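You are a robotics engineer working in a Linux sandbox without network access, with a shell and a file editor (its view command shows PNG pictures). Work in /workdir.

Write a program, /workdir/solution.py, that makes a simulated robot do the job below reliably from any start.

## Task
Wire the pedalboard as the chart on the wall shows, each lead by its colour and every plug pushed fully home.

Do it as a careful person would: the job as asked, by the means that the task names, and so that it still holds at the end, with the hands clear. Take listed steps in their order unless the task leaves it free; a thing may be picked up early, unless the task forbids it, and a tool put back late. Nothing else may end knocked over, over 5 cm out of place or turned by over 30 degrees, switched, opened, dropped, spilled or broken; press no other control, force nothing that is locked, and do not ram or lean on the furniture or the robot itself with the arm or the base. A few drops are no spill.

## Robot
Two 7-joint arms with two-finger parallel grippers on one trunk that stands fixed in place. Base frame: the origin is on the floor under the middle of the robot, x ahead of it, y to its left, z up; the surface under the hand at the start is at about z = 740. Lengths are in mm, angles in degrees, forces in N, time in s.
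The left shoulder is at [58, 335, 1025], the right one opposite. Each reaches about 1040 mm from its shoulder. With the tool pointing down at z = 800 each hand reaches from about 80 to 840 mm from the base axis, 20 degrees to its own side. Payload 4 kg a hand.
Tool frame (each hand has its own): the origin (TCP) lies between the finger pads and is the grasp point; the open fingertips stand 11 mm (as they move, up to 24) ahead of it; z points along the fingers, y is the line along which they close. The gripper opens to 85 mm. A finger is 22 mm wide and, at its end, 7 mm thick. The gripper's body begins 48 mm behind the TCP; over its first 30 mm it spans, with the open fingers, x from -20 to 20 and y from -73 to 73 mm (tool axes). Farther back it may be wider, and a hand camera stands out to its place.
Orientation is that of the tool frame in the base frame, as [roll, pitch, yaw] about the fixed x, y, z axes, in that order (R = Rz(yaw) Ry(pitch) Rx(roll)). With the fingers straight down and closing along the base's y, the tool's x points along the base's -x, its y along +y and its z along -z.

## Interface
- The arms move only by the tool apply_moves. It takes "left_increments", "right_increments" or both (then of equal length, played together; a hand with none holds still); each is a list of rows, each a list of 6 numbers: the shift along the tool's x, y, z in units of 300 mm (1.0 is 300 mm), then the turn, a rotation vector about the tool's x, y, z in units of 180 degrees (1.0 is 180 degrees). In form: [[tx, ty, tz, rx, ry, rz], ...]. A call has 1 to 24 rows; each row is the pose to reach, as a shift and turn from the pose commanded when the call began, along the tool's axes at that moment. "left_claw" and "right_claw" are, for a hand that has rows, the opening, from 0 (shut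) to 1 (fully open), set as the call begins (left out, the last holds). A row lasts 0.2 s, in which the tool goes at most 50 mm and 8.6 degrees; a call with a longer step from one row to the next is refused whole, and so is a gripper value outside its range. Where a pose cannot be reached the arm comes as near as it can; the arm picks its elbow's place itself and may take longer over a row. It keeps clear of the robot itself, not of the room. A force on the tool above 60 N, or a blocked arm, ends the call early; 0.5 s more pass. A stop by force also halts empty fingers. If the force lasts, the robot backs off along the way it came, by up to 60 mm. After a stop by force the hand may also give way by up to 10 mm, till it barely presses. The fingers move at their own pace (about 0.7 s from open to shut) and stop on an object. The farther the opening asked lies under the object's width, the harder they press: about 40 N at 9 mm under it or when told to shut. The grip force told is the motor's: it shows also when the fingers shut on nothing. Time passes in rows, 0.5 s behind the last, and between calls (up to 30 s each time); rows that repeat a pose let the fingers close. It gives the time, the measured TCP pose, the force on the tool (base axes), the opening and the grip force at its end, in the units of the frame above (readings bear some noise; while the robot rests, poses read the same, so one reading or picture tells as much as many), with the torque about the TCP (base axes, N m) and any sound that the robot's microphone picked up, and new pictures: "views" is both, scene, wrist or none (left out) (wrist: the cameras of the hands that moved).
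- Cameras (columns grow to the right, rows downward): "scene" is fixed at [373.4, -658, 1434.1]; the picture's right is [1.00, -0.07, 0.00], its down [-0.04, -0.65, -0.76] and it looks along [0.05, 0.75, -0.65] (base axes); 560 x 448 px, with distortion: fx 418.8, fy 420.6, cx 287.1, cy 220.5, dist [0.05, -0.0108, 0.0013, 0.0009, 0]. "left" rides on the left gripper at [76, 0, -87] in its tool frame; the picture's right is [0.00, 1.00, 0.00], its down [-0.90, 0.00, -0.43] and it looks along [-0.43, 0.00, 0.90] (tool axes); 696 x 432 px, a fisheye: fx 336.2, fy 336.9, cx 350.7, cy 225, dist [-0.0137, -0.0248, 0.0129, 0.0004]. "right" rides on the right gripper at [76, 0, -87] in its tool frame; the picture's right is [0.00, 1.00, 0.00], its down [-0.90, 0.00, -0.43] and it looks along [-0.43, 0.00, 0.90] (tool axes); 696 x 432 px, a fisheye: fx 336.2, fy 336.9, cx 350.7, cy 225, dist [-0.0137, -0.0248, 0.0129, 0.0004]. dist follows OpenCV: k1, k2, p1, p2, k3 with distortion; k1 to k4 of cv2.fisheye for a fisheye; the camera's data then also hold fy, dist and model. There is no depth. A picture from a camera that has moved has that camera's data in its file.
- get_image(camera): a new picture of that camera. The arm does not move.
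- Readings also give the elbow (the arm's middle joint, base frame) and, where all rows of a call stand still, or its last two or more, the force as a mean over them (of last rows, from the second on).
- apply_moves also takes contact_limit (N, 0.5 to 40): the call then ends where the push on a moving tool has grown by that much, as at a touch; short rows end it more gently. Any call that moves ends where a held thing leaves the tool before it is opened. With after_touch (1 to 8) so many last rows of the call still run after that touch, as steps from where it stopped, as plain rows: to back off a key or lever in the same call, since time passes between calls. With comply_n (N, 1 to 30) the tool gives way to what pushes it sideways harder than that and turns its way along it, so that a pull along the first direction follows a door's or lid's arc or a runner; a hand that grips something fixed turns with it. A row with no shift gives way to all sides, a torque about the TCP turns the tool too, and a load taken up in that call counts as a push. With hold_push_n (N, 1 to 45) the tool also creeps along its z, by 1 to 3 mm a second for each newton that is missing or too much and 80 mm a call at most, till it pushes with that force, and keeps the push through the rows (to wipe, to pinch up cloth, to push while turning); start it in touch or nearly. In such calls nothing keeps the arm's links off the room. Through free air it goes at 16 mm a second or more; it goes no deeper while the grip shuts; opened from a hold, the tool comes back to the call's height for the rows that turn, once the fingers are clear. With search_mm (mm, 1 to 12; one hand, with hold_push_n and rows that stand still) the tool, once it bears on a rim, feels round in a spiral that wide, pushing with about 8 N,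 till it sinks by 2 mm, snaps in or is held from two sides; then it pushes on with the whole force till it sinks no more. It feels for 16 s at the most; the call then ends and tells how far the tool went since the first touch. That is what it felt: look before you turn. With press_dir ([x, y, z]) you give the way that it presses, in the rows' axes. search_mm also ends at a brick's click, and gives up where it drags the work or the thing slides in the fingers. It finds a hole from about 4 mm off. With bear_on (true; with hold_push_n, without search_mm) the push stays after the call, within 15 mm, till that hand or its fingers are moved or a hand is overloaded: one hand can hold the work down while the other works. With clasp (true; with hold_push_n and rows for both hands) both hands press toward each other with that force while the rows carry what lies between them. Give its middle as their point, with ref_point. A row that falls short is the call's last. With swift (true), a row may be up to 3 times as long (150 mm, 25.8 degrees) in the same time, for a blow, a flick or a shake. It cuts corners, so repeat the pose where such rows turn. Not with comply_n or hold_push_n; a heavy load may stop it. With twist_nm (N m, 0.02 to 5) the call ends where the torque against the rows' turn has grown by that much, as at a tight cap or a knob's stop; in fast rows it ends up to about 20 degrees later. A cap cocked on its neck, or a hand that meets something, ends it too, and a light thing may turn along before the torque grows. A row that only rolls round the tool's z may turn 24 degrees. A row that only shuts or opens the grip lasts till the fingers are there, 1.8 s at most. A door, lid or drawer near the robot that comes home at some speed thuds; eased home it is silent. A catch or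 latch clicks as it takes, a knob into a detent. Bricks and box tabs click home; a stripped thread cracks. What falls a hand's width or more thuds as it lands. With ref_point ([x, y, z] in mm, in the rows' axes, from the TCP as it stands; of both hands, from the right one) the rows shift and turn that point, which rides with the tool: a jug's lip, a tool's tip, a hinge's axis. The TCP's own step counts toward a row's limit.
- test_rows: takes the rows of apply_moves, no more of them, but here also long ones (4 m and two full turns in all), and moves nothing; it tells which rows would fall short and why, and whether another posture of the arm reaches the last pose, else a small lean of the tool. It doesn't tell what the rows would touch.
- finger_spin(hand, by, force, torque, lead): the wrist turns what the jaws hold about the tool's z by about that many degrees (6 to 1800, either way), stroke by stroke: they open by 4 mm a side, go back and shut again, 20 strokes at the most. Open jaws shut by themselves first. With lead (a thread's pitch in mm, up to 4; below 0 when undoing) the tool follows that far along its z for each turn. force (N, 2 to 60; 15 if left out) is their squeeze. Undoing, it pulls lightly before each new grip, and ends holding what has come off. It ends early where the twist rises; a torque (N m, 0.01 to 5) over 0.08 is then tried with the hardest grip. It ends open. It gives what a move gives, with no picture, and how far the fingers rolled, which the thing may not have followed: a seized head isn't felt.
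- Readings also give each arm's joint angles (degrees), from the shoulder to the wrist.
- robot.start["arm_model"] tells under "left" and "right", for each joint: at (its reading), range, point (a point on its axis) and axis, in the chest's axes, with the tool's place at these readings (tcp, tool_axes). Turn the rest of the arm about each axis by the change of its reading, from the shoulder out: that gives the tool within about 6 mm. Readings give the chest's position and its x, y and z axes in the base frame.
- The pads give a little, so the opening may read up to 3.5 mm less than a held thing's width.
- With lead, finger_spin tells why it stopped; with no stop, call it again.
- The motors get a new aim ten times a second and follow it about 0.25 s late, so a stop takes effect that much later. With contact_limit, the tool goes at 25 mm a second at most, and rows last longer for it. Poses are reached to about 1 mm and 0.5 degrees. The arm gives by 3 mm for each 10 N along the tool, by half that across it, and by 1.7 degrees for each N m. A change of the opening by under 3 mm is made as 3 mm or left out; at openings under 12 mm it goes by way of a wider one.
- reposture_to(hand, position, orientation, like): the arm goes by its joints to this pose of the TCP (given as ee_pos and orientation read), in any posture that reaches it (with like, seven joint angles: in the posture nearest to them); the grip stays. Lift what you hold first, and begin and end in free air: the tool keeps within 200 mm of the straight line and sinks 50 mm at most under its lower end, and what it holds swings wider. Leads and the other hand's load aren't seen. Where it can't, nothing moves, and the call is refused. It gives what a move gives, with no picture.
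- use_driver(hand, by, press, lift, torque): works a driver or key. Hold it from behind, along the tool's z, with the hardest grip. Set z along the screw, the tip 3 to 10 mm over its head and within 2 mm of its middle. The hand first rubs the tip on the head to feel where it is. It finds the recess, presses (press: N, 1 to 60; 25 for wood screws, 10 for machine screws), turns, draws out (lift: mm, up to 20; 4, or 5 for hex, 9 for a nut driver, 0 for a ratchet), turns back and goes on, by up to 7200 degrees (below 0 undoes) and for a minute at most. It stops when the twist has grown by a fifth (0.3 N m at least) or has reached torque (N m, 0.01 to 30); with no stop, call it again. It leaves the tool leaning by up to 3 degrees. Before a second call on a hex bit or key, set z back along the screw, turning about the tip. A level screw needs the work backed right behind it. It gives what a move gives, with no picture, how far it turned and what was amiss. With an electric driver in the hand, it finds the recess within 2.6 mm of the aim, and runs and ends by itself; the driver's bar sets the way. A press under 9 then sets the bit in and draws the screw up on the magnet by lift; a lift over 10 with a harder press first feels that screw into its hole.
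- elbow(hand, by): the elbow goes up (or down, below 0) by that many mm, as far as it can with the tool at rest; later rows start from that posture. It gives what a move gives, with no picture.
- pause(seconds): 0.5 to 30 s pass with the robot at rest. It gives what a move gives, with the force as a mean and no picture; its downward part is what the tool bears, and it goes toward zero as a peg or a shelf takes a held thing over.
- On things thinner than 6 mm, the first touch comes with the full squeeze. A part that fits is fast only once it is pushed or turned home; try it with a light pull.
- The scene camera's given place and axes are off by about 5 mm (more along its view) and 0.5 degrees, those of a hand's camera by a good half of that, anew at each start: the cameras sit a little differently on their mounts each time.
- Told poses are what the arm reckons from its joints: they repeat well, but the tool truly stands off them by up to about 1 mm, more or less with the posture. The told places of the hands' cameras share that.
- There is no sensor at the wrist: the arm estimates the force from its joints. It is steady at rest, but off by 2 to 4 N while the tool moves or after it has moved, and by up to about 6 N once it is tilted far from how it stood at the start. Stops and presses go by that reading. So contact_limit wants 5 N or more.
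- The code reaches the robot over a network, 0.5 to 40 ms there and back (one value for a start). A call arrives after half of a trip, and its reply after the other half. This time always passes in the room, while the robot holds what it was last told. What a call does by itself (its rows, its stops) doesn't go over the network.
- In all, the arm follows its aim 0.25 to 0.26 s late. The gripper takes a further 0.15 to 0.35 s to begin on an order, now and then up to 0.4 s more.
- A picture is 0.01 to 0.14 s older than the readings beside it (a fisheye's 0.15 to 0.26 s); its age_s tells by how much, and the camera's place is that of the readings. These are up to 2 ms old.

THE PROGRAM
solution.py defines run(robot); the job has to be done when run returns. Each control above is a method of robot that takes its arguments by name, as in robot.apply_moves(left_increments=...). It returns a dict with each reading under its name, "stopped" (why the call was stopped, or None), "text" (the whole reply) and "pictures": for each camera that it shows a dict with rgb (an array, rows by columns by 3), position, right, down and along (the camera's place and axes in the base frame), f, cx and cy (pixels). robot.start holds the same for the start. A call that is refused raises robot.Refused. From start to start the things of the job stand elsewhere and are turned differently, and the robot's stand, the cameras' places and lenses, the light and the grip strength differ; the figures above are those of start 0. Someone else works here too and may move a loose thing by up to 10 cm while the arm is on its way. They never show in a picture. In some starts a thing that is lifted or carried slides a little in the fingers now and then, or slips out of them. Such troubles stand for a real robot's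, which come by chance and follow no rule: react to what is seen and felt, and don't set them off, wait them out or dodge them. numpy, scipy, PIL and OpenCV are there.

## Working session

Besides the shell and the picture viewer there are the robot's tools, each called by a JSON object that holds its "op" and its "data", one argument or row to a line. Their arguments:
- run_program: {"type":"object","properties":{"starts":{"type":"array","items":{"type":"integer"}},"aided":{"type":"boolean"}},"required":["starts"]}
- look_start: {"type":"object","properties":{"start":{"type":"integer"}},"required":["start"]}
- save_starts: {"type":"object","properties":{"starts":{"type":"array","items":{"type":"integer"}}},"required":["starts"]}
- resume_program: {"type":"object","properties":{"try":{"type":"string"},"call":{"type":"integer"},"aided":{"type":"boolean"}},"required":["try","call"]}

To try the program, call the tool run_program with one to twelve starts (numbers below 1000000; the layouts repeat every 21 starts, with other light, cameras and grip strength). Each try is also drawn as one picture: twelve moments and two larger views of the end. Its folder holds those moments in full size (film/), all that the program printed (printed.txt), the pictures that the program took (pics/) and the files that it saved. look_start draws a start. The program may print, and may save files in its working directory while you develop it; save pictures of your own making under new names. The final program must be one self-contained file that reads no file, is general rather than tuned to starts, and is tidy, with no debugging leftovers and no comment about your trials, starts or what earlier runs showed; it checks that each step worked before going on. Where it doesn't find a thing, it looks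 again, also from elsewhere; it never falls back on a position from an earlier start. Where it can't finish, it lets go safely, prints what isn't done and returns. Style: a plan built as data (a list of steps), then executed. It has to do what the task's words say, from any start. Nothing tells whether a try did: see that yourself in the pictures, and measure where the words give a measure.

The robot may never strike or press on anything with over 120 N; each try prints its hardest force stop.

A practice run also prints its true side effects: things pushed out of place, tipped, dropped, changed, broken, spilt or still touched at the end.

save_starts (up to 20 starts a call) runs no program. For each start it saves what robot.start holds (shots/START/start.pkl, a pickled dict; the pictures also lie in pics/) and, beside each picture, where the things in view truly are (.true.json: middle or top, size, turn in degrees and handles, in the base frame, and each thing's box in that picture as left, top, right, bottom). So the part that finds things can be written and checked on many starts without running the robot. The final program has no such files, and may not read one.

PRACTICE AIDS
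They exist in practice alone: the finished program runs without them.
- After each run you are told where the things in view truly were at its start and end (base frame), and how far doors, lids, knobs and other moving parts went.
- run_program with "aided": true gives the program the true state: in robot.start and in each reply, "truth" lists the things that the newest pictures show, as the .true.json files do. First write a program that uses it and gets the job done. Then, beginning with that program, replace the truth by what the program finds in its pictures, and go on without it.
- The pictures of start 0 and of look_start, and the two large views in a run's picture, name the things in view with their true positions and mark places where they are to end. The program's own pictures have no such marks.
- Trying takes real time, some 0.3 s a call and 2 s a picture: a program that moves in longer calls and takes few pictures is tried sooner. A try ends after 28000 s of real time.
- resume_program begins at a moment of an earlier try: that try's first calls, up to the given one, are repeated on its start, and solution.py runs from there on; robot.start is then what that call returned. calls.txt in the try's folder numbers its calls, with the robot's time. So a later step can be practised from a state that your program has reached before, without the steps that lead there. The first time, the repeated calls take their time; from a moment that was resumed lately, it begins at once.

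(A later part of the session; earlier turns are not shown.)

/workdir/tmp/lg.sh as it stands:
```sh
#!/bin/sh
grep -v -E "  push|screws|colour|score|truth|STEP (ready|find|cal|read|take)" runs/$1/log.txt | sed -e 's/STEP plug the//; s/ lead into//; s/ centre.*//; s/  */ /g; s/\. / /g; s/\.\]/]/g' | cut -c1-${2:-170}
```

{"op": "run_program", "data": {
  "starts": [212,216,217,219,225,226,229,230,210,213,214,215],
  "aided": false
}}

```text
start 212: the program ran to its end; ended at 461 s after 219 calls; force stops 0; side effects: none; picture: runs/017_start212/film.png
truly, at the start (base frame, mm): yellow patch lead middle [351.0, 137.0, 743.0]; yellow patch plug middle [451.0, 193.0, 747.0], turned -74.0 degrees; yellow patch plug middle [465.0, 143.0, 747.0], turned -74.0 degrees; green patch lead middle [371.0, -19.0, 745.0]; green patch plug middle [482.0, 0.0, 747.0], turned -94.0 degrees; green patch plug middle [478.0, -52.0, 747.0], turned -94.0 degrees; orange power lead middle [265.0, -25.0, 743.0]; orange power plug middle [365.0, 6.0, 746.0], turned -87.0 degrees; orange power plug middle [367.0, -46.0, 746.0], turned -87.0 degrees; purple power lead middle [405.0, -264.0, 743.0]; purple power plug middle [483.0, -206.0, 746.0], turned -56.0 degrees; purple power plug middle [512.0, -249.0, 746.0], turned -56.0 degrees; knurled bushing nut middle [271.0, -315.0, 755.0], turned -90.0 degrees; knurled bushing nut middle [271.0, -355.0, 755.0], turned -90.0 degrees; bushing holder middle [271.0, -375.0, 747.0], turned -90.0 degrees; knurled bushing nut middle [271.0, -395.0, 755.0], turned -90.0 degrees
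truly, at the end (base frame, mm): yellow patch lead middle [426.0, 131.0, 764.0]; yellow patch plug middle [535.0, 157.0, 783.0], turned -90.0 degrees; yellow patch plug middle [535.0, 106.0, 783.0], turned -90.0 degrees; green patch lead middle [435.0, -45.0, 763.0]; green patch plug middle [535.0, 40.0, 783.0], turned -90.0 degrees; green patch plug middle [535.0, -126.0, 783.0], turned -90.0 degrees; orange power lead middle [430.0, 32.0, 764.0]; orange power plug middle [528.0, 73.0, 783.0], turned -90.0 degrees; orange power plug middle [528.0, -11.0, 783.0], turned -90.0 degrees; purple power lead middle [455.0, -84.0, 762.0]; purple power plug middle [528.0, -75.0, 783.0], turned -90.0 degrees; purple power plug middle [528.0, -159.0, 783.0], turned -90.0 degrees; knurled bushing nut middle [271.0, -435.0, 755.0], turned -90.0 degrees; knurled bushing nut middle [271.0, -395.0, 755.0], turned -90.0 degrees; ukulele neck middle [369.0, -534.0, 752.0], turned -90.0 degrees; knurled bushing nut middle [271.0, -355.0, 755.0], turned -90.0 degrees
truly, parts that move: door lever turns from 0 (shut) to 40 (open) degrees: -0 at the start, -0 to -0 on the way, -0 at the end
The pedalboard is wired.

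start 216: the program ran to its end; ended at 487 s after 241 calls; force stops 0; side effects: none; picture: runs/017_start216/film.png
truly, at the start (base frame, mm): yellow patch lead middle [324.0, 145.0, 745.0]; yellow patch plug middle [427.0, 196.0, 747.0], turned -77.0 degrees; yellow patch plug middle [439.0, 145.0, 747.0], turned -79.0 degrees; green patch lead middle [383.0, -59.0, 743.0]; green patch plug middle [484.0, -8.0, 747.0], turned -77.0 degrees; green patch plug middle [496.0, -58.0, 747.0], turned -77.0 degrees; orange power lead middle [413.0, 142.0, 743.0]; orange power plug middle [514.0, 167.0, 746.0], turned -91.0 degrees; orange power plug middle [514.0, 115.0, 746.0], turned -91.0 degrees; purple power lead middle [290.0, -117.0, 743.0]; purple power plug middle [393.0, -101.0, 746.0], turned -94.0 degrees; purple power plug middle [388.0, -153.0, 746.0], turned -96.0 degrees; knurled bushing nut middle [271.0, -315.0, 755.0], turned -90.0 degrees; knurled bushing nut middle [271.0, -355.0, 755.0], turned -90.0 degrees; bushing holder middle [271.0, -375.0, 747.0], turned -90.0 degrees; knurled bushing nut middle [271.0, -395.0, 755.0], turned -90.0 degrees
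truly, at the end (base frame, mm): yellow patch lead middle [431.0, 136.0, 764.0]; yellow patch plug middle [535.0, 106.0, 783.0], turned -90.0 degrees; yellow patch plug middle [535.0, 157.0, 783.0], turned -90.0 degrees; green patch lead middle [434.0, -43.0, 765.0]; green patch plug middle [535.0, 40.0, 783.0], turned -90.0 degrees; green patch plug middle [535.0, -126.0, 783.0], turned -90.0 degrees; orange power lead middle [430.0, 30.0, 764.0]; orange power plug middle [528.0, 73.0, 783.0], turned -90.0 degrees; orange power plug middle [528.0, -11.0, 783.0], turned -90.0 degrees; purple power lead middle [430.0, -117.0, 762.0]; purple power plug middle [528.0, -75.0, 783.0], turned -90.0 degrees; purple power plug middle [528.0, -159.0, 783.0], turned -90.0 degrees; knurled bushing nut middle [271.0, -435.0, 755.0], turned -90.0 degrees; knurled bushing nut middle [271.0, -395.0, 755.0], turned -90.0 degrees; ukulele neck middle [369.0, -534.0, 752.0], turned -90.0 degrees; knurled bushing nut middle [271.0, -355.0, 755.0], turned -90.0 degrees
truly, parts that move: door lever turns from 0 (shut) to 40 (open) degrees: -0 at the start, -0 to -0 on the way, -0 at the end
plug the green lead into ECHO IN: the fingers shut on nothing
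The pedalboard is wired.

start 217: the program ran to its end; ended at 454 s after 214 calls; force stops 0; side effects: none; picture: runs/017_start217/film.png
truly, at the start (base frame, mm): yellow patch lead middle [446.0, 164.0, 743.0]; yellow patch plug middle [559.0, 177.0, 747.0], turned -98.0 degrees; yellow patch plug middle [554.0, 125.0, 747.0], turned -97.0 degrees; green patch lead middle [444.0, -42.0, 743.0]; green patch plug middle [545.0, -44.0, 747.0], turned -87.0 degrees; green patch plug middle [547.0, -96.0, 747.0], turned -87.0 degrees; orange power lead middle [356.0, 179.0, 744.0]; orange power plug middle [454.0, 151.0, 746.0], turned -119.0 degrees; orange power plug middle [433.0, 106.0, 746.0], turned -121.0 degrees; purple power lead middle [301.0, -48.0, 743.0]; purple power plug middle [405.0, -53.0, 746.0], turned -107.0 degrees; purple power plug middle [390.0, -102.0, 746.0], turned -107.0 degrees; knurled bushing nut middle [321.0, -265.0, 755.0], turned -90.0 degrees; knurled bushing nut middle [321.0, -305.0, 755.0], turned -90.0 degrees; bushing holder middle [321.0, -325.0, 747.0], turned -90.0 degrees; knurled bushing nut middle [321.0, -345.0, 755.0], turned -90.0 degrees
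truly, at the end (base frame, mm): yellow patch lead middle [476.0, 183.0, 763.0]; yellow patch plug middle [585.0, 207.0, 783.0], turned -90.0 degrees; yellow patch plug middle [585.0, 156.0, 783.0], turned -90.0 degrees; green patch lead middle [488.0, 18.0, 763.0]; green patch plug middle [585.0, 90.0, 783.0], turned -90.0 degrees; green patch plug middle [585.0, -76.0, 783.0], turned -90.0 degrees; orange power lead middle [480.0, 80.0, 764.0]; orange power plug middle [578.0, 123.0, 783.0], turned -90.0 degrees; orange power plug middle [578.0, 39.0, 783.0], turned -90.0 degrees; purple power lead middle [480.0, -65.0, 764.0]; purple power plug middle [578.0, -25.0, 783.0], turned -90.0 degrees; purple power plug middle [578.0, -109.0, 783.0], turned -90.0 degrees; knurled bushing nut middle [321.0, -385.0, 755.0], turned -90.0 degrees; ukulele neck middle [419.0, -484.0, 752.0], turned -90.0 degrees; white string guide middle [330.0, -450.0, 746.0], turned -90.0 degrees; knurled bushing nut middle [321.0, -345.0, 755.0], turned -90.0 degrees
The pedalboard is wired.

start 219: the program ran to its end; ended at 463 s after 222 calls; force stops 0; side effects: none; picture: runs/017_start219/film.png
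truly, at the start (base frame, mm): yellow patch lead middle [356.0, 116.0, 744.0]; yellow patch plug middle [431.0, 201.0, 747.0], turned -59.0 degrees; yellow patch plug middle [462.0, 160.0, 747.0], turned -52.0 degrees; green patch lead middle [374.0, 31.0, 746.0]; green patch plug middle [479.0, -8.0, 747.0], turned -120.0 degrees; green patch plug middle [466.0, -31.0, 747.0], turned -113.0 degrees; orange power lead middle [299.0, 88.0, 744.0]; orange power plug middle [391.0, 125.0, 746.0], turned -88.0 degrees; orange power plug middle [405.0, 85.0, 747.0], turned -76.0 degrees; purple power lead middle [300.0, -108.0, 743.0]; purple power plug middle [404.0, -116.0, 746.0], turned -109.0 degrees; purple power plug middle [387.0, -165.0, 746.0], turned -109.0 degrees; knurled bushing nut middle [271.0, -315.0, 755.0], turned -90.0 degrees; knurled bushing nut middle [271.0, -355.0, 755.0], turned -90.0 degrees; bushing holder middle [271.0, -375.0, 747.0], turned -90.0 degrees; knurled bushing nut middle [271.0, -395.0, 755.0], turned -90.0 degrees
truly, at the end (base frame, mm): yellow patch lead middle [447.0, 86.0, 767.0]; yellow patch plug middle [535.0, 157.0, 783.0], turned -90.0 degrees; yellow patch plug middle [535.0, 106.0, 783.0], turned -90.0 degrees; green patch lead middle [435.0, -33.0, 768.0]; green patch plug middle [535.0, 40.0, 783.0], turned -90.0 degrees; green patch plug middle [535.0, -126.0, 783.0], turned -90.0 degrees; orange power lead middle [429.0, 29.0, 767.0]; orange power plug middle [528.0, 73.0, 783.0], turned -89.0 degrees; orange power plug middle [528.0, -11.0, 783.0], turned -90.0 degrees; purple power lead middle [430.0, -117.0, 763.0]; purple power plug middle [528.0, -75.0, 783.0], turned -90.0 degrees; purple power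 plug middle [528.0, -159.0, 783.0], turned -90.0 degrees; knurled bushing nut middle [271.0, -435.0, 755.0], turned -90.0 degrees; knurled bushing nut middle [271.0, -395.0, 755.0], turned -90.0 degrees; ukulele neck middle [369.0, -534.0, 752.0], turned -90.0 degrees; knurled bushing nut middle [271.0, -355.0, 755.0], turned -90.0 degrees
truly, parts that move: door lever turns from 0 (shut) to 40 (open) degrees: -0 at the start, -0 to -0 on the way, -0 at the end
plug the green lead into ECHO IN: the fingers have not got the plug alone
The pedalboard is wired.

start 225: the program ran to its end; ended at 539 s after 262 calls; force stops 0; side effects: none; picture: runs/017_start225/film.png
truly, at the start (base frame, mm): yellow patch lead middle [355.0, 215.0, 743.0]; yellow patch plug middle [468.0, 200.0, 747.0], turned -111.0 degrees; yellow patch plug middle [450.0, 151.0, 747.0], turned -111.0 degrees; green patch lead middle [278.0, -68.0, 743.0]; green patch plug middle [387.0, -35.0, 747.0], turned -86.0 degrees; green patch plug middle [390.0, -87.0, 747.0], turned -86.0 degrees; orange power lead middle [307.0, 66.0, 744.0]; orange power plug middle [413.0, 61.0, 746.0], turned -104.0 degrees; orange power plug middle [395.0, 12.0, 746.0], turned -110.0 degrees; purple power lead middle [391.0, 5.0, 743.0]; purple power plug middle [492.0, -22.0, 746.0], turned -120.0 degrees; purple power plug middle [466.0, -67.0, 746.0], turned -120.0 degrees; knurled bushing nut middle [271.0, -315.0, 755.0], turned -90.0 degrees; knurled bushing nut middle [271.0, -355.0, 755.0], turned -90.0 degrees; bushing holder middle [271.0, -375.0, 747.0], turned -90.0 degrees; knurled bushing nut middle [271.0, -395.0, 755.0], turned -90.0 degrees
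truly, at the end (base frame, mm): yellow patch lead middle [426.0, 131.0, 764.0]; yellow patch plug middle [535.0, 157.0, 783.0], turned -90.0 degrees; yellow patch plug middle [535.0, 106.0, 783.0], turned -90.0 degrees; green patch lead middle [433.0, -41.0, 768.0]; green patch plug middle [535.0, 40.0, 783.0], turned -90.0 degrees; green patch plug middle [535.0, -126.0, 783.0], turned -90.0 degrees; orange power lead middle [430.0, 30.0, 763.0]; orange power plug middle [528.0, 73.0, 783.0], turned -90.0 degrees; orange power plug middle [528.0, -11.0, 783.0], turned -90.0 degrees; purple power lead middle [433.0, -103.0, 760.0]; purple power plug middle [527.0, -74.0, 782.0], turned -93.0 degrees; purple power plug middle [528.0, -159.0, 783.0], turned -90.0 degrees; knurled bushing nut middle [271.0, -435.0, 755.0], turned -90.0 degrees; knurled bushing nut middle [271.0, -395.0, 755.0], turned -90.0 degrees; ukulele neck middle [369.0, -535.0, 752.0], turned -90.0 degrees; knurled bushing nut middle [271.0, -355.0, 755.0], turned -90.0 degrees
truly, parts that move: door lever turns from 0 (shut) to 40 (open) degrees: -0 at the start, -0 to -0 on the way, -0 at the end
plug the orange lead into POWER 9V: the plug does not go into POWER 9V
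The pedalboard is wired.

start 226: the program ran to its end; ended at 618 s after 314 calls; force stops 0; side effects: none; picture: runs/017_start226/film.png
truly, at the start (base frame, mm): yellow patch lead middle [262.0, 131.0, 743.0]; yellow patch plug middle [374.0, 151.0, 747.0], turned -93.0 degrees; yellow patch plug middle [372.0, 99.0, 747.0], turned -93.0 degrees; green patch lead middle [404.0, -235.0, 743.0]; green patch plug middle [497.0, -168.0, 747.0], turned -67.0 degrees; green patch plug middle [517.0, -216.0, 747.0], turned -67.0 degrees; orange power lead middle [378.0, 113.0, 743.0]; orange power plug middle [480.0, 136.0, 746.0], turned -92.0 degrees; orange power plug middle [478.0, 84.0, 746.0], turned -92.0 degrees; purple power lead middle [339.0, -98.0, 743.0]; purple power plug middle [441.0, -117.0, 746.0], turned -115.0 degrees; purple power plug middle [419.0, -164.0, 746.0], turned -115.0 degrees; knurled bushing nut middle [271.0, -365.0, 755.0], turned -90.0 degrees; knurled bushing nut middle [271.0, -405.0, 755.0], turned -90.0 degrees; knurled bushing nut middle [271.0, -445.0, 755.0], turned -90.0 degrees; bushing holder middle [271.0, -425.0, 747.0], turned -90.0 degrees
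truly, at the end (base frame, mm): yellow patch lead middle [426.0, 81.0, 763.0]; yellow patch plug middle [535.0, 107.0, 783.0], turned -90.0 degrees; yellow patch plug middle [535.0, 56.0, 783.0], turned -90.0 degrees; green patch lead middle [435.0, -92.0, 762.0]; green patch plug middle [535.0, -10.0, 783.0], turned -90.0 degrees; green patch plug middle [535.0, -176.0, 783.0], turned -90.0 degrees; orange power lead middle [430.0, -19.0, 764.0]; orange power plug middle [528.0, 23.0, 783.0], turned -90.0 degrees; orange power plug middle [528.0, -61.0, 783.0], turned -90.0 degrees; purple power lead middle [458.0, -165.0, 772.0]; purple power plug middle [528.0, -125.0, 783.0], turned -90.0 degrees; purple power plug middle [528.0, -209.0, 783.0], turned -90.0 degrees; knurled bushing nut middle [271.0, -405.0, 755.0], turned -90.0 degrees; knurled bushing nut middle [271.0, -445.0, 755.0], turned -90.0 degrees; knurled bushing nut middle [271.0, -365.0, 755.0], turned -90.0 degrees; knurled bushing nut middle [271.0, -485.0, 755.0], turned -90.0 degrees
truly, parts that move: door lever turns from 0 (shut) to 40 (open) degrees: -0 at the start, -0 to -0 on the way, -0 at the end
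plug the green lead into ECHO IN: the plug is not home in ECHO IN
plug the yellow lead into BOOST OUT: the yellow plug is no longer where it was seen
plug the yellow lead into BOOST OUT: the yellow plug is no longer where it was seen
plug the yellow lead into BOOST OUT: the yellow plug is no longer where it was seen
The pedalboard is wired.

start 229: the program crashed; ended at 718 s after 358 calls; force stops 0; side effects: none; picture: runs/017_start229/film.png
truly, at the start (base frame, mm): yellow patch lead middle [382.0, 92.0, 743.0]; yellow patch plug middle [485.0, 142.0, 747.0], turned -77.0 degrees; yellow patch plug middle [496.0, 92.0, 747.0], turned -77.0 degrees; green patch lead middle [272.0, -75.0, 743.0]; green patch plug middle [366.0, -10.0, 747.0], turned -68.0 degrees; green patch plug middle [385.0, -59.0, 747.0], turned -68.0 degrees; orange power lead middle [373.0, -10.0, 743.0]; orange power plug middle [476.0, 10.0, 746.0], turned -93.0 degrees; orange power plug middle [473.0, -42.0, 746.0], turned -93.0 degrees; purple power lead middle [363.0, -144.0, 743.0]; purple power plug middle [465.0, -125.0, 746.0], turned -95.0 degrees; purple power plug middle [461.0, -177.0, 746.0], turned -95.0 degrees; knurled bushing nut middle [271.0, -315.0, 755.0], turned -90.0 degrees; knurled bushing nut middle [271.0, -355.0, 755.0], turned -90.0 degrees
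truly, at the end (base frame, mm): yellow patch lead middle [456.0, 72.0, 785.0]; yellow patch plug middle [534.0, 157.0, 783.0], turned -89.0 degrees; yellow patch plug middle [534.0, 106.0, 783.0], turned -89.0 degrees; green patch lead middle [396.0, -58.0, 755.0]; green patch plug middle [415.0, 78.0, 747.0], turned -65.0 degrees; green patch plug middle [535.0, -126.0, 783.0], turned -90.0 degrees; orange power lead middle [429.0, 30.0, 764.0]; orange power plug middle [527.0, 73.0, 783.0], turned -90.0 degrees; orange power plug middle [527.0, -10.0, 783.0], turned -91.0 degrees; purple power lead middle [430.0, -117.0, 763.0]; purple power plug middle [528.0, -75.0, 783.0], turned -90.0 degrees; purple power plug middle [528.0, -159.0, 783.0], turned -90.0 degrees; knurled bushing nut middle [271.0, -435.0, 755.0], turned -90.0 degrees; knurled bushing nut middle [271.0, -395.0, 755.0], turned -90.0 degrees; ukulele neck middle [369.0, -534.0, 752.0], turned -90.0 degrees; knurled bushing nut middle [271.0, -355.0, 755.0], turned -90.0 degrees
truly, parts that move: door lever turns from 0 (shut) to 40 (open) degrees: -0 at the start, -0 to -0 on the way, -0 at the end
plug the green lead into FUZZ OUT: the fingers shut on nothing
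plug the green lead into FUZZ OUT: the fingers have not got the plug alone
plug the green lead into FUZZ OUT: the fingers have not got the plug alone
plug the green lead into FUZZ OUT: the fingers have not got the plug alone
plug the green lead into FUZZ OUT: the fingers have not got the plug alone
plug the green lead into FUZZ OUT: the plug does not go into FUZZ OUT
plug the green lead into FUZZ OUT: the left hand did not get through: None
plug the green lead into FUZZ OUT: the left hand did not get through: None
plug the green lead into FUZZ OUT: the left hand did not get through: None
Traceback (most recent call last):
  File "solution.py", line 1360, in run
    try: _run(_Spy(robot))
         ~~~~^^^^^^^^^^^^^
  File "solution.py", line 1322, in run
    undone = job.check_all()
  File "solution.py", line 1229, in check_all
    view = self.look_at_jacks(np.mean([jack.offset for _, jack in group]))
  File "solution.py", line 1182, in look_at_jacks
    return hand.look_from(25, left, 105)
           ~~~~~~~~~~~~~~^^^^^^^^^^^^^^^
  File "solution.py", line 786, in look_from
    self.travel(Pose(self.board.at(front, left, height), self.board.yaw + yaw, tilt),
    ~~~~~~~~~~~^^^^^^^^^^^^^^^^^^^^^^^^^^^^^^^^^^^^^^^^^^^^^^^^^^^^^^^^^^^^^^^^^^^^^^
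  File "solution.py", line 764, in travel
    self.go(raised, halfway, above, pose, **options)
    ~~~~~~~^^^^^^^^^^^^^^^^^^^^^^^^^^^^^^^^^^^^^^^^^
  File "solution.py", line 755, in go
    raise Setback(f"the {self.side} hand did not get through: {self.reading['stopped']}")
<run_path>.Setback: the left hand did not get through: None

start 230: the program ran to its end; ended at 464 s after 224 calls; force stops 0; side effects: none; picture: runs/017_start230/film.png
truly, at the start (base frame, mm): yellow patch lead middle [375.0, 204.0, 743.0]; yellow patch plug middle [489.0, 204.0, 747.0], turned -103.0 degrees; yellow patch plug middle [478.0, 154.0, 747.0], turned -103.0 degrees; green patch lead middle [390.0, -113.0, 746.0]; green patch plug middle [482.0, -47.0, 747.0], turned -68.0 degrees; green patch plug middle [502.0, -95.0, 747.0], turned -67.0 degrees; orange power lead middle [315.0, -17.0, 743.0]; orange power plug middle [418.0, 1.0, 746.0], turned -95.0 degrees; orange power plug middle [413.0, -51.0, 746.0], turned -95.0 degrees; purple power lead middle [395.0, -143.0, 743.0]; purple power plug middle [500.0, -161.0, 746.0], turned -111.0 degrees; purple power plug middle [476.0, -206.0, 746.0], turned -113.0 degrees; knurled bushing nut middle [271.0, -315.0, 755.0], turned -90.0 degrees; knurled bushing nut middle [271.0, -355.0, 755.0], turned -90.0 degrees; bushing holder middle [271.0, -375.0, 747.0], turned -90.0 degrees; knurled bushing nut middle [271.0, -395.0, 755.0], turned -90.0 degrees
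truly, at the end (base frame, mm): yellow patch lead middle [426.0, 131.0, 764.0]; yellow patch plug middle [535.0, 157.0, 783.0], turned -90.0 degrees; yellow patch plug middle [535.0, 106.0, 783.0], turned -90.0 degrees; green patch lead middle [434.0, -42.0, 765.0]; green patch plug middle [535.0, 40.0, 783.0], turned -90.0 degrees; green patch plug middle [535.0, -126.0, 783.0], turned -90.0 degrees; orange power lead middle [430.0, 31.0, 763.0]; orange power plug middle [528.0, 73.0, 783.0], turned -90.0 degrees; orange power plug middle [528.0, -11.0, 783.0], turned -90.0 degrees; purple power lead middle [430.0, -116.0, 764.0]; purple power plug middle [528.0, -75.0, 783.0], turned -90.0 degrees; purple power plug middle [528.0, -159.0, 783.0], turned -90.0 degrees; knurled bushing nut middle [271.0, -435.0, 755.0], turned -90.0 degrees; knurled bushing nut middle [271.0, -395.0, 755.0], turned -90.0 degrees; ukulele neck middle [369.0, -535.0, 752.0], turned -90.0 degrees; knurled bushing nut middle [271.0, -355.0, 755.0], turned -90.0 degrees
truly, parts that move: door lever turns from 0 (shut) to 40 (open) degrees: -0 at the start, -0 to -0 on the way, -0 at the end
The pedalboard is wired.

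start 210: the program ran to its end; ended at 417 s after 201 calls; force stops 0; side effects: none; picture: runs/017_start210/film.png
truly, at the start (base frame, mm): yellow patch lead middle [359.0, 150.0, 744.0]; yellow patch plug middle [455.0, 211.0, 747.0], turned -69.0 degrees; yellow patch plug middle [473.0, 162.0, 747.0], turned -71.0 degrees; green patch lead middle [310.0, -102.0, 743.0]; green patch plug middle [390.0, -22.0, 747.0], turned -58.0 degrees; green patch plug middle [418.0, -66.0, 747.0], turned -58.0 degrees; orange power lead middle [336.0, 104.0, 744.0]; orange power plug middle [438.0, 92.0, 746.0], turned -110.0 degrees; orange power plug middle [423.0, 45.0, 746.0], turned -113.0 degrees; purple power lead middle [342.0, -245.0, 743.0]; purple power plug middle [424.0, -179.0, 746.0], turned -66.0 degrees; purple power plug middle [445.0, -227.0, 746.0], turned -66.0 degrees; knurled bushing nut middle [271.0, -315.0, 755.0], turned -90.0 degrees; knurled bushing nut middle [271.0, -355.0, 755.0], turned -90.0 degrees; bushing holder middle [271.0, -375.0, 747.0], turned -90.0 degrees; knurled bushing nut middle [271.0, -395.0, 755.0], turned -90.0 degrees
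truly, at the end (base frame, mm): yellow patch lead middle [429.0, 112.0, 765.0]; yellow patch plug middle [535.0, 157.0, 783.0], turned -90.0 degrees; yellow patch plug middle [535.0, 106.0, 783.0], turned -90.0 degrees; green patch lead middle [435.0, -42.0, 763.0]; green patch plug middle [535.0, 40.0, 783.0], turned -90.0 degrees; green patch plug middle [535.0, -126.0, 783.0], turned -90.0 degrees; orange power lead middle [430.0, 40.0, 765.0]; orange power plug middle [528.0, 73.0, 783.0], turned -90.0 degrees; orange power plug middle [528.0, -11.0, 783.0], turned -90.0 degrees; purple power lead middle [430.0, -116.0, 764.0]; purple power plug middle [528.0, -75.0, 783.0], turned -90.0 degrees; purple power plug middle [528.0, -159.0, 783.0], turned -90.0 degrees; knurled bushing nut middle [271.0, -435.0, 755.0], turned -90.0 degrees; knurled bushing nut middle [271.0, -395.0, 755.0], turned -90.0 degrees; ukulele neck middle [369.0, -534.0, 752.0], turned -90.0 degrees; knurled bushing nut middle [271.0, -355.0, 755.0], turned -90.0 degrees
truly, parts that move: door lever turns from 0 (shut) to 40 (open) degrees: -0 at the start, -0 to -0 on the way, -0 at the end
The pedalboard is wired.

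start 213: the program ran to its end; ended at 412 s after 201 calls; force stops 0; side effects: none; picture: runs/017_start213/film.png
truly, at the start (base frame, mm): yellow patch lead middle [368.0, 283.0, 743.0]; yellow patch plug middle [479.0, 259.0, 747.0], turned -115.0 degrees; yellow patch plug middle [457.0, 212.0, 747.0], turned -115.0 degrees; green patch lead middle [366.0, 6.0, 743.0]; green patch plug middle [478.0, 19.0, 747.0], turned -97.0 degrees; green patch plug middle [473.0, -33.0, 747.0], turned -96.0 degrees; orange power lead middle [350.0, 185.0, 743.0]; orange power plug middle [445.0, 142.0, 746.0], turned -129.0 degrees; orange power plug middle [413.0, 102.0, 746.0], turned -129.0 degrees; purple power lead middle [342.0, -211.0, 743.0]; purple power plug middle [432.0, -164.0, 746.0], turned -71.0 degrees; purple power plug middle [449.0, -214.0, 746.0], turned -71.0 degrees; knurled bushing nut middle [271.0, -265.0, 755.0], turned -90.0 degrees; knurled bushing nut middle [271.0, -305.0, 755.0], turned -90.0 degrees; bushing holder middle [271.0, -325.0, 747.0], turned -90.0 degrees; ukulele neck leaflet middle [646.0, -485.0, 873.0], turned -90.0 degrees
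truly, at the end (base frame, mm): yellow patch lead middle [426.0, 180.0, 764.0]; yellow patch plug middle [535.0, 207.0, 783.0], turned -90.0 degrees; yellow patch plug middle [535.0, 156.0, 783.0], turned -90.0 degrees; green patch lead middle [435.0, 8.0, 763.0]; green patch plug middle [535.0, 90.0, 783.0], turned -90.0 degrees; green patch plug middle [535.0, -76.0, 783.0], turned -90.0 degrees; orange power lead middle [430.0, 80.0, 763.0]; orange power plug middle [528.0, 123.0, 783.0], turned -90.0 degrees; orange power plug middle [528.0, 39.0, 783.0], turned -90.0 degrees; purple power lead middle [430.0, -58.0, 764.0]; purple power plug middle [528.0, -25.0, 783.0], turned -90.0 degrees; purple power plug middle [528.0, -109.0, 783.0], turned -90.0 degrees; ukulele neck middle [369.0, -484.0, 752.0], turned -90.0 degrees; knurled bushing nut middle [271.0, -385.0, 755.0], turned -90.0 degrees; white string guide middle [280.0, -450.0, 746.0], turned -90.0 degrees; knurled bushing nut middle [271.0, -345.0, 755.0], turned -90.0 degrees
The pedalboard is wired.

start 214: the program ran to its end; ended at 464 s after 220 calls; force stops 0; side effects: none; picture: runs/017_start214/film.png
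truly, at the start (base frame, mm): yellow patch lead middle [300.0, 154.0, 744.0]; yellow patch plug middle [393.0, 223.0, 747.0], turned -63.0 degrees; yellow patch plug middle [410.0, 178.0, 747.0], turned -67.0 degrees; green patch lead middle [389.0, -42.0, 743.0]; green patch plug middle [490.0, 9.0, 747.0], turned -77.0 degrees; green patch plug middle [502.0, -41.0, 747.0], turned -77.0 degrees; orange power lead middle [320.0, 107.0, 744.0]; orange power plug middle [422.0, 95.0, 746.0], turned -108.0 degrees; orange power plug middle [409.0, 53.0, 746.0], turned -106.0 degrees; purple power lead middle [313.0, -223.0, 743.0]; purple power plug middle [408.0, -178.0, 746.0], turned -79.0 degrees; purple power plug middle [418.0, -229.0, 746.0], turned -79.0 degrees; knurled bushing nut middle [271.0, -315.0, 755.0], turned -90.0 degrees; knurled bushing nut middle [271.0, -355.0, 755.0], turned -90.0 degrees; bushing holder middle [271.0, -375.0, 747.0], turned -90.0 degrees; knurled bushing nut middle [271.0, -395.0, 755.0], turned -90.0 degrees
truly, at the end (base frame, mm): yellow patch lead middle [429.0, 112.0, 765.0]; yellow patch plug middle [535.0, 157.0, 783.0], turned -90.0 degrees; yellow patch plug middle [535.0, 106.0, 783.0], turned -90.0 degrees; green patch lead middle [435.0, -44.0, 763.0]; green patch plug middle [535.0, 40.0, 783.0], turned -90.0 degrees; green patch plug middle [535.0, -126.0, 783.0], turned -90.0 degrees; orange power lead middle [430.0, 41.0, 764.0]; orange power plug middle [528.0, 73.0, 783.0], turned -90.0 degrees; orange power plug middle [528.0, -11.0, 783.0], turned -90.0 degrees; purple power lead middle [431.0, -118.0, 761.0]; purple power plug middle [528.0, -75.0, 783.0], turned -90.0 degrees; purple power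 plug middle [528.0, -159.0, 783.0], turned -90.0 degrees; knurled bushing nut middle [271.0, -435.0, 755.0], turned -90.0 degrees; knurled bushing nut middle [271.0, -395.0, 755.0], turned -90.0 degrees; ukulele neck middle [369.0, -534.0, 752.0], turned -90.0 degrees; knurled bushing nut middle [271.0, -355.0, 755.0], turned -90.0 degrees
truly, parts that move: door lever turns from 0 (shut) to 40 (open) degrees: -0 at the start, -0 to -0 on the way, -0 at the end
calibrate the left camera: the jacks don't show clearly
The pedalboard is wired.

start 215: the program ran to its end; ended at 416 s after 198 calls; force stops 0; side effects: none; picture: runs/017_start215/film.png
truly, at the start (base frame, mm): yellow patch lead middle [289.0, 199.0, 743.0]; yellow patch plug middle [394.0, 243.0, 747.0], turned -80.0 degrees; yellow patch plug middle [403.0, 192.0, 747.0], turned -80.0 degrees; green patch lead middle [383.0, -123.0, 743.0]; green patch plug middle [487.0, -78.0, 747.0], turned -80.0 degrees; green patch plug middle [497.0, -129.0, 747.0], turned -80.0 degrees; orange power lead middle [288.0, 87.0, 743.0]; orange power plug middle [383.0, 130.0, 746.0], turned -80.0 degrees; orange power plug middle [392.0, 79.0, 746.0], turned -80.0 degrees; purple power lead middle [368.0, -273.0, 748.0]; purple power plug middle [445.0, -206.0, 746.0], turned -63.0 degrees; purple power plug middle [469.0, -252.0, 746.0], turned -63.0 degrees; knurled bushing nut middle [271.0, -315.0, 755.0], turned -90.0 degrees; knurled bushing nut middle [271.0, -355.0, 755.0], turned -90.0 degrees; bushing holder middle [271.0, -375.0, 747.0], turned -90.0 degrees; knurled bushing nut middle [271.0, -395.0, 755.0], turned -90.0 degrees
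truly, at the end (base frame, mm): yellow patch lead middle [426.0, 130.0, 764.0]; yellow patch plug middle [535.0, 157.0, 783.0], turned -90.0 degrees; yellow patch plug middle [535.0, 106.0, 783.0], turned -90.0 degrees; green patch lead middle [434.0, -42.0, 764.0]; green patch plug middle [535.0, 40.0, 783.0], turned -90.0 degrees; green patch plug middle [535.0, -126.0, 783.0], turned -90.0 degrees; orange power lead middle [430.0, 30.0, 764.0]; orange power plug middle [528.0, 73.0, 783.0], turned -90.0 degrees; orange power plug middle [528.0, -11.0, 783.0], turned -90.0 degrees; purple power lead middle [430.0, -115.0, 766.0]; purple power plug middle [528.0, -75.0, 783.0], turned -90.0 degrees; purple power plug middle [528.0, -159.0, 783.0], turned -90.0 degrees; knurled bushing nut middle [271.0, -435.0, 755.0], turned -90.0 degrees; knurled bushing nut middle [271.0, -395.0, 755.0], turned -90.0 degrees; ukulele neck middle [369.0, -534.0, 752.0], turned -90.0 degrees; knurled bushing nut middle [271.0, -355.0, 755.0], turned -90.0 degrees
truly, parts that move: door lever turns from 0 (shut) to 40 (open) degrees: -0 at the start, -0 to -0 on the way, -0 at the end
The pedalboard is wired.
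```

```bash
cd /workdir && tmp/lg.sh 017_start229 175 | sed -n '/green FUZZ OUT/,$p' | cut -c1-175
```

```text
[141 300s] green FUZZ OUT
[144 310s] grasp body cost 32.15 0 landing [28 1] 22.0 plug [394.5 19.8] 21.11 left False hook None
[149 321s] SETBACK the fingers shut on nothing
[151 324s] green FUZZ OUT
[153 330s] grasp body cost 68.67 0 landing [-44 -0] 14.0 plug [376.5 28.3] 85.67 left False hook None
[158 342s] took 0.41 2.4
[158 342s] SETBACK the fingers have not got the plug alone
[160 345s] green FUZZ OUT
[162 352s] grasp body cost 74.85 0 landing [-52 0] 14.0 plug [383.5 62.4] 82.73 left False hook None
[167 364s] took 0.71 2.4
[167 364s] SETBACK the fingers have not got the plug alone
[169 367s] yellow BOOST OUT
[171 374s] grasp body cost 0.0 0 landing [0 0] 24.0 plug [477.1 143.3] -3.12 left False hook None
[174 380s] took 0.61 14.1
[177 388s] lineup [ 2 17.3 0 ] -> [ 1.5 17.1 0 ] aside -0.52
[192 410s] gap BOOST OUT -0.76
[192 410s] yellow FUZZ IN
[194 415s] grasp cable cost 0.0 0 landing [-28 0.3] 16.0 plug [487.5 97.1] -3.97 left False hook None
[197 422s] took 6.8
[204 432s] grasp body cost 38.68 0 landing [-28 0] 16.0 plug [443.9 83.2] -36.5 left False hook None
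[209 443s] took 0.51 13.6
[212 451s] lineup [ 2 17.2 0 ] -> [ 2.8 17 0.5] aside -0.63
[227 473s] gap FUZZ IN -0.65
[228 475s] gap BOOST OUT -0.4
[228 475s] gap FUZZ IN -0.58
[228 475s] gap FUZZ DC -0.35
[228 475s] gap FUZZ OUT None
[230 482s] gap POWER 9V 0.03
[230 482s] gap POWER 18V -0.6
[230 482s] gap ECHO IN -0.39
[230 482s] gap ECHO DC -0.09
[230 482s] green FUZZ OUT
[233 492s] grasp body cost 61.74 0 landing [-48 -0] 14.0 plug [383.3 48.8] 87.39 left False hook None
[238 504s] took 0.51 2.0
[238 504s] SETBACK the fingers have not got the plug alone
[240 507s] green FUZZ OUT
[242 515s] grasp body cost 64.71 0 landing [-48 -1] 14.0 plug [386.6 70.7] 79.73 left False hook None
[247 526s] took 0.61 2.4
[247 526s] SETBACK the fingers have not got the plug alone
[249 530s] green FUZZ OUT
[251 537s] grasp body cost 57.44 0 landing [32 0] 16.0 plug [397.7 95.7] 82.15 left False hook None
[256 548s] took 0.51 13.6
[259 558s] lineup [ 2 17.2 0 ] -> [-5.5 15.7 -4.5] aside -0.53
[274 579s] lineup [-5.5 15.7 -4.5] -> [-4.8 16 -4 ] aside -0.4
[289 600s] lineup [-4.8 16 -4 ] -> [-4.5 16 -6 ] aside 0.13
[304 621s] lineup [-4.5 16 -6 ] -> [-4.5 15.5 -5.5] aside -0.17
[319 642s] lineup [-4.5 15.5 -5.5] -> [-4.5 15.5 -6 ] aside -0.18
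[332 659s] SETBACK the plug does not go into FUZZ OUT
[335 664s] !! stopped in row 8 (left hand): the force on the tool changed by as much as was asked; the commanded pose now lies on the row's line, as far along as the tool got 
[339 673s] gap BOOST OUT -0.49
[339 673s] gap FUZZ IN -0.45
[339 673s] gap FUZZ DC 0.53
[339 673s] gap FUZZ OUT None
[341 680s] gap POWER 9V -0.01
[341 680s] gap POWER 18V -0.54
[341 680s] gap ECHO IN -0.35
[341 680s] gap ECHO DC -0.19
[341 680s] green FUZZ OUT
[343 687s] gap FUZZ OUT None
[345 691s] grasp body cost 215.97 0 landing [ 8 -0.5] 23.0 plug [419.7 53.5] 7.35 left False hook -5.0
[350 701s] took 0.51 13.6
[351 703s] SETBACK the left hand did not get through: None
[355 712s] !! stopped in row 4 (left hand): the arm was blocked; the commanded pose is now the measured one None
[355 712s] green FUZZ OUT
[356 715s] !! None thud
[356 715s] SETBACK the left hand did not get through: None
[356 715s] green FUZZ OUT
[357 717s] SETBACK the left hand did not get through: None
[358 718s] END real 954.86 {'left': (array([ 3.3, -0.8, 0.9, -0.4, 0.1, 0.1]), array([539.6, 15.4, 783.7]), np.float64(0.11214565530249036)), 'right': (array([ 3.2, 1.6, -1 , 
```

```bash
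cd /workdir && tmp/lg.sh 017_start225 150 | sed -n '/orange POWER 9V/,/yellow/p' | head -30; tail -12 runs/017_start225/log.txt | cut -c1-80; echo; tmp/lg.sh 017_start226 150 | sed -n '/green FUZZ OUT/,$p' | grep -v -E "lineup" 
```

```text
[73 168s] orange POWER 9V
[75 173s] grasp body cost 40.54 0 landing [28 -0.5] 17.0 plug [421.1 -62.3] -20.44 right False hook None
[77 179s] !! stopped in row 14 (right hand): the force on the tool changed by as much as was asked; the commanded pose now lies on the row's line, as 
[80 184s] took 3.89 12.1
[83 191s] lineup [ 3.5 21.6 0 ] -> [ 0.5 19.3 3 ] aside -1.17
[89 201s] lineup [ 0.5 19.3 3 ] -> [ 0 19.1 2.5] aside -1.21
[95 210s] lineup [ 0 19.1 2.5] -> [ 0.2 19.3 1.5] aside 0.0
[101 220s] lineup [ 0.2 19.3 1.5] -> [ 0.5 19.1 2.5] aside -0.6
[107 229s] lineup [ 0.5 19.1 2.5] -> [ 0.2 19.1 2.5] aside -0.42
[112 236s] SETBACK the plug does not go into POWER 9V
[115 242s] !! stopped in row 8 (right hand): the force on the tool changed by as much as was asked; the commanded pose now lies on the row's line, as 
[117 245s] orange POWER 9V
[119 250s] gap POWER 9V None
[121 254s] grasp body cost 0.0 0 landing [-0 -0.5] 21.0 plug [427.8 -12 ] -0.07 right False hook None
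[124 261s] took 0.89 12.1
[127 268s] lineup [ 3.5 18.6 0 ] -> [ 3.2 18.3 1.5] aside -1.06
[138 286s] gap POWER 9V -0.84
[138 286s] orange FUZZ DC
[141 296s] grasp body cost 0.0 0 landing [0 0] 22.0 plug [435.6 91.6] 46.7 left False hook None
[144 303s] took 0.08 11.5
[147 311s] lineup [ 3.5 17.8 0 ] -> [ 1.8 18.3 0 ] aside -1.01
[158 328s] gap FUZZ DC -0.51
[158 328s] green FUZZ OUT
[162 343s] grasp body cost 50.66 0 landing [-24 0.5] 21.0 plug [374 -96.4] -26.61 left False hook None
[167 354s] took -0.12 13.6
[170 364s] lineup [ 2 16.6 0 ] -> [11 14.3 4.5] aside -0.2
[185 386s] gap FUZZ OUT -0.56
[185 386s] green ECHO IN
[188 398s] grasp body cost 20.65 0 landing [20 0.5] 23.0 plug [ 362.8 -129.2] -75.94 right False hook None
[193 408s] took 0.69 13.6
[253 517s]   push -10.0 gap -1.0 F 17.6  [-0.6 -0.4]
[258 526s] gap BOOST OUT -1.22
[259 528s] gap BOOST OUT -0.71
[259 528s] gap FUZZ IN -0.76
[259 528s] gap FUZZ DC -0.74
[259 528s] gap FUZZ OUT -0.37
[261 536s] gap POWER 9V -0.95
[261 536s] gap POWER 18V 0.43
[261 536s] gap ECHO IN -0.74
[261 536s] gap ECHO DC -0.65
[261 536s] STEP take the hands away
[262 539s] END real 678.73 {'left': (array([ 3.2, -0.2, -4.4,  0. , -0.2, -0.1])

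[63 148s] green FUZZ OUT
[65 153s] grasp cable cost 7.81 0 landing [-43 0.5] 13.0 plug [ 486.9 -172.3] 22.27 right False hook None
[68 159s] took 2.7
[75 171s] grasp cable cost 15.24 0 landing [-62.9 -2.1] 13.0 plug [ 441.4 -185.1] 28.52 right False hook 5.0
[78 178s] took 3.1
[85 189s] grasp body cost 17.44 0 landing [-16 -0] 24.0 plug [ 389.4 -212.6] 35.15 right False hook None
[90 199s] took -0.09 13.9
[108 229s] gap FUZZ OUT -0.27
[108 229s] green ECHO IN
[110 235s] grasp body cost 23.77 0 landing [16 -0] 24.0 plug [ 441.2 -219.2] -64.22 right False hook None
[115 245s] took -0.19 13.6
[172 328s] gap ECHO IN 3.17
[172 328s] SETBACK the plug is not home in ECHO IN
[172 328s] green ECHO IN
[173 330s] gap ECHO IN 3.26
[184 345s] gap ECHO IN -0.35
[184 345s] orange POWER 9V
[187 354s] grasp body cost 0.0 0 landing [0 0] 22.0 plug [477.2 84.2] -1.92 left False hook None
[190 361s] took 0.13 11.9
[204 388s] gap POWER 9V -0.69
[204 388s] orange FUZZ DC
[207 398s] grasp body cost 0.0 0 landing [ 0 -0.5] 21.0 plug [482.2 136.1] 29.67 left False hook None
[210 405s] took 0.33 11.6
[224 430s] gap FUZZ DC -0.37
[224 430s] yellow BOOST OUT
[229 443s] SETBACK the yellow plug is no longer where it was seen
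[229 443s] yellow BOOST OUT
[233 454s] SETBACK the yellow plug is no longer where it was seen
[233 454s] yellow BOOST OUT
[237 465s] SETBACK the yellow plug is no longer where it was seen
[237 465s] yellow FUZZ IN
[242 478s] grasp body cost 19.87 0 landing [16 -0.5] 23.0 plug [388.1 -11.1] -28.38 left False hook None
[247 488s] took 0.43 13.6
[265 517s] gap FUZZ IN -0.54
[266 519s] gap BOOST OUT None
[266 519s] gap FUZZ IN -0.56
[266 519s] gap FUZZ DC -0.45
[266 519s] gap FUZZ OUT -0.23
[268 526s] gap POWER 9V -0.86
[268 526s] gap POWER 18V -0.6
[268 526s] gap ECHO IN -0.27
[268 526s] gap ECHO DC 1.57
[268 526s] yellow BOOST OUT
[272 538s] grasp body cost 0.0 0 landing [0 0] 24.0 plug [379.4 161.9] 68.98 left False hook None
[275 545s] took 0.13 13.6
[293 576s] gap BOOST OUT -0.9
[293 576s] purple ECHO DC
[295 582s] gap ECHO DC 1.22
[309 602s] gap ECHO DC -0.24
[311 608s] gap BOOST OUT -0.85
[311 608s] gap FUZZ IN -0.89
[311 608s] gap FUZZ DC -0.86
[311 608s] gap FUZZ OUT -0.7
[313 615s] gap POWER 9V -1.06
[313 615s] gap POWER 18V -0.97
[313 615s] gap ECHO IN -0.58
[313 615s] gap ECHO DC -0.62
[314 618s] END real 805.23 {'left': (array([ 2.7, 2.7, 9.1, 0.1, 0.2, -0 ]), array([539.6, -34.8, 783.5]), np.float64(0.19646522832558236)), 'right': 
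```

```bash
cd /workdir && python tmp/dv.py 017_start229 117 144 153 162 233 251 258 339 345 && grep -A12 "^\[345" runs/017_start229/log.txt | cut -c1-700
```

```text
[345 691s] grasp body cost 215.97 0 landing [ 8.  -0.5] 23.0 plug [419.7  53.5] 7.35 left False hook -5.0
[350 701s] took 0.51 13.6
[351 703s] SETBACK the left hand did not get through: None
[355 712s]   !! stopped in row 4 (left hand): the arm was blocked; the commanded pose is now the measured one None
[355 712s] STEP plug the green lead into FUZZ OUT
[356 715s]   !! None thud
[356 715s] SETBACK the left hand did not get through: None
[356 715s] STEP plug the green lead into FUZZ OUT
[357 717s] SETBACK the left hand did not get through: None
[358 718s] END real 954.86 {'left': (array([ 3.3, -0.8,  0.9, -0.4,  0.1,  0.1]), array([539.6,  15.4, 783.7]), np.float64(0.11214565530249036)), 'right': (array([ 3.2,  1.6, -1. , -0. , -0.1, -0. ]), array([540.1,  15.1, 783.6]), np.float64(-0.07560023912718443))}
```

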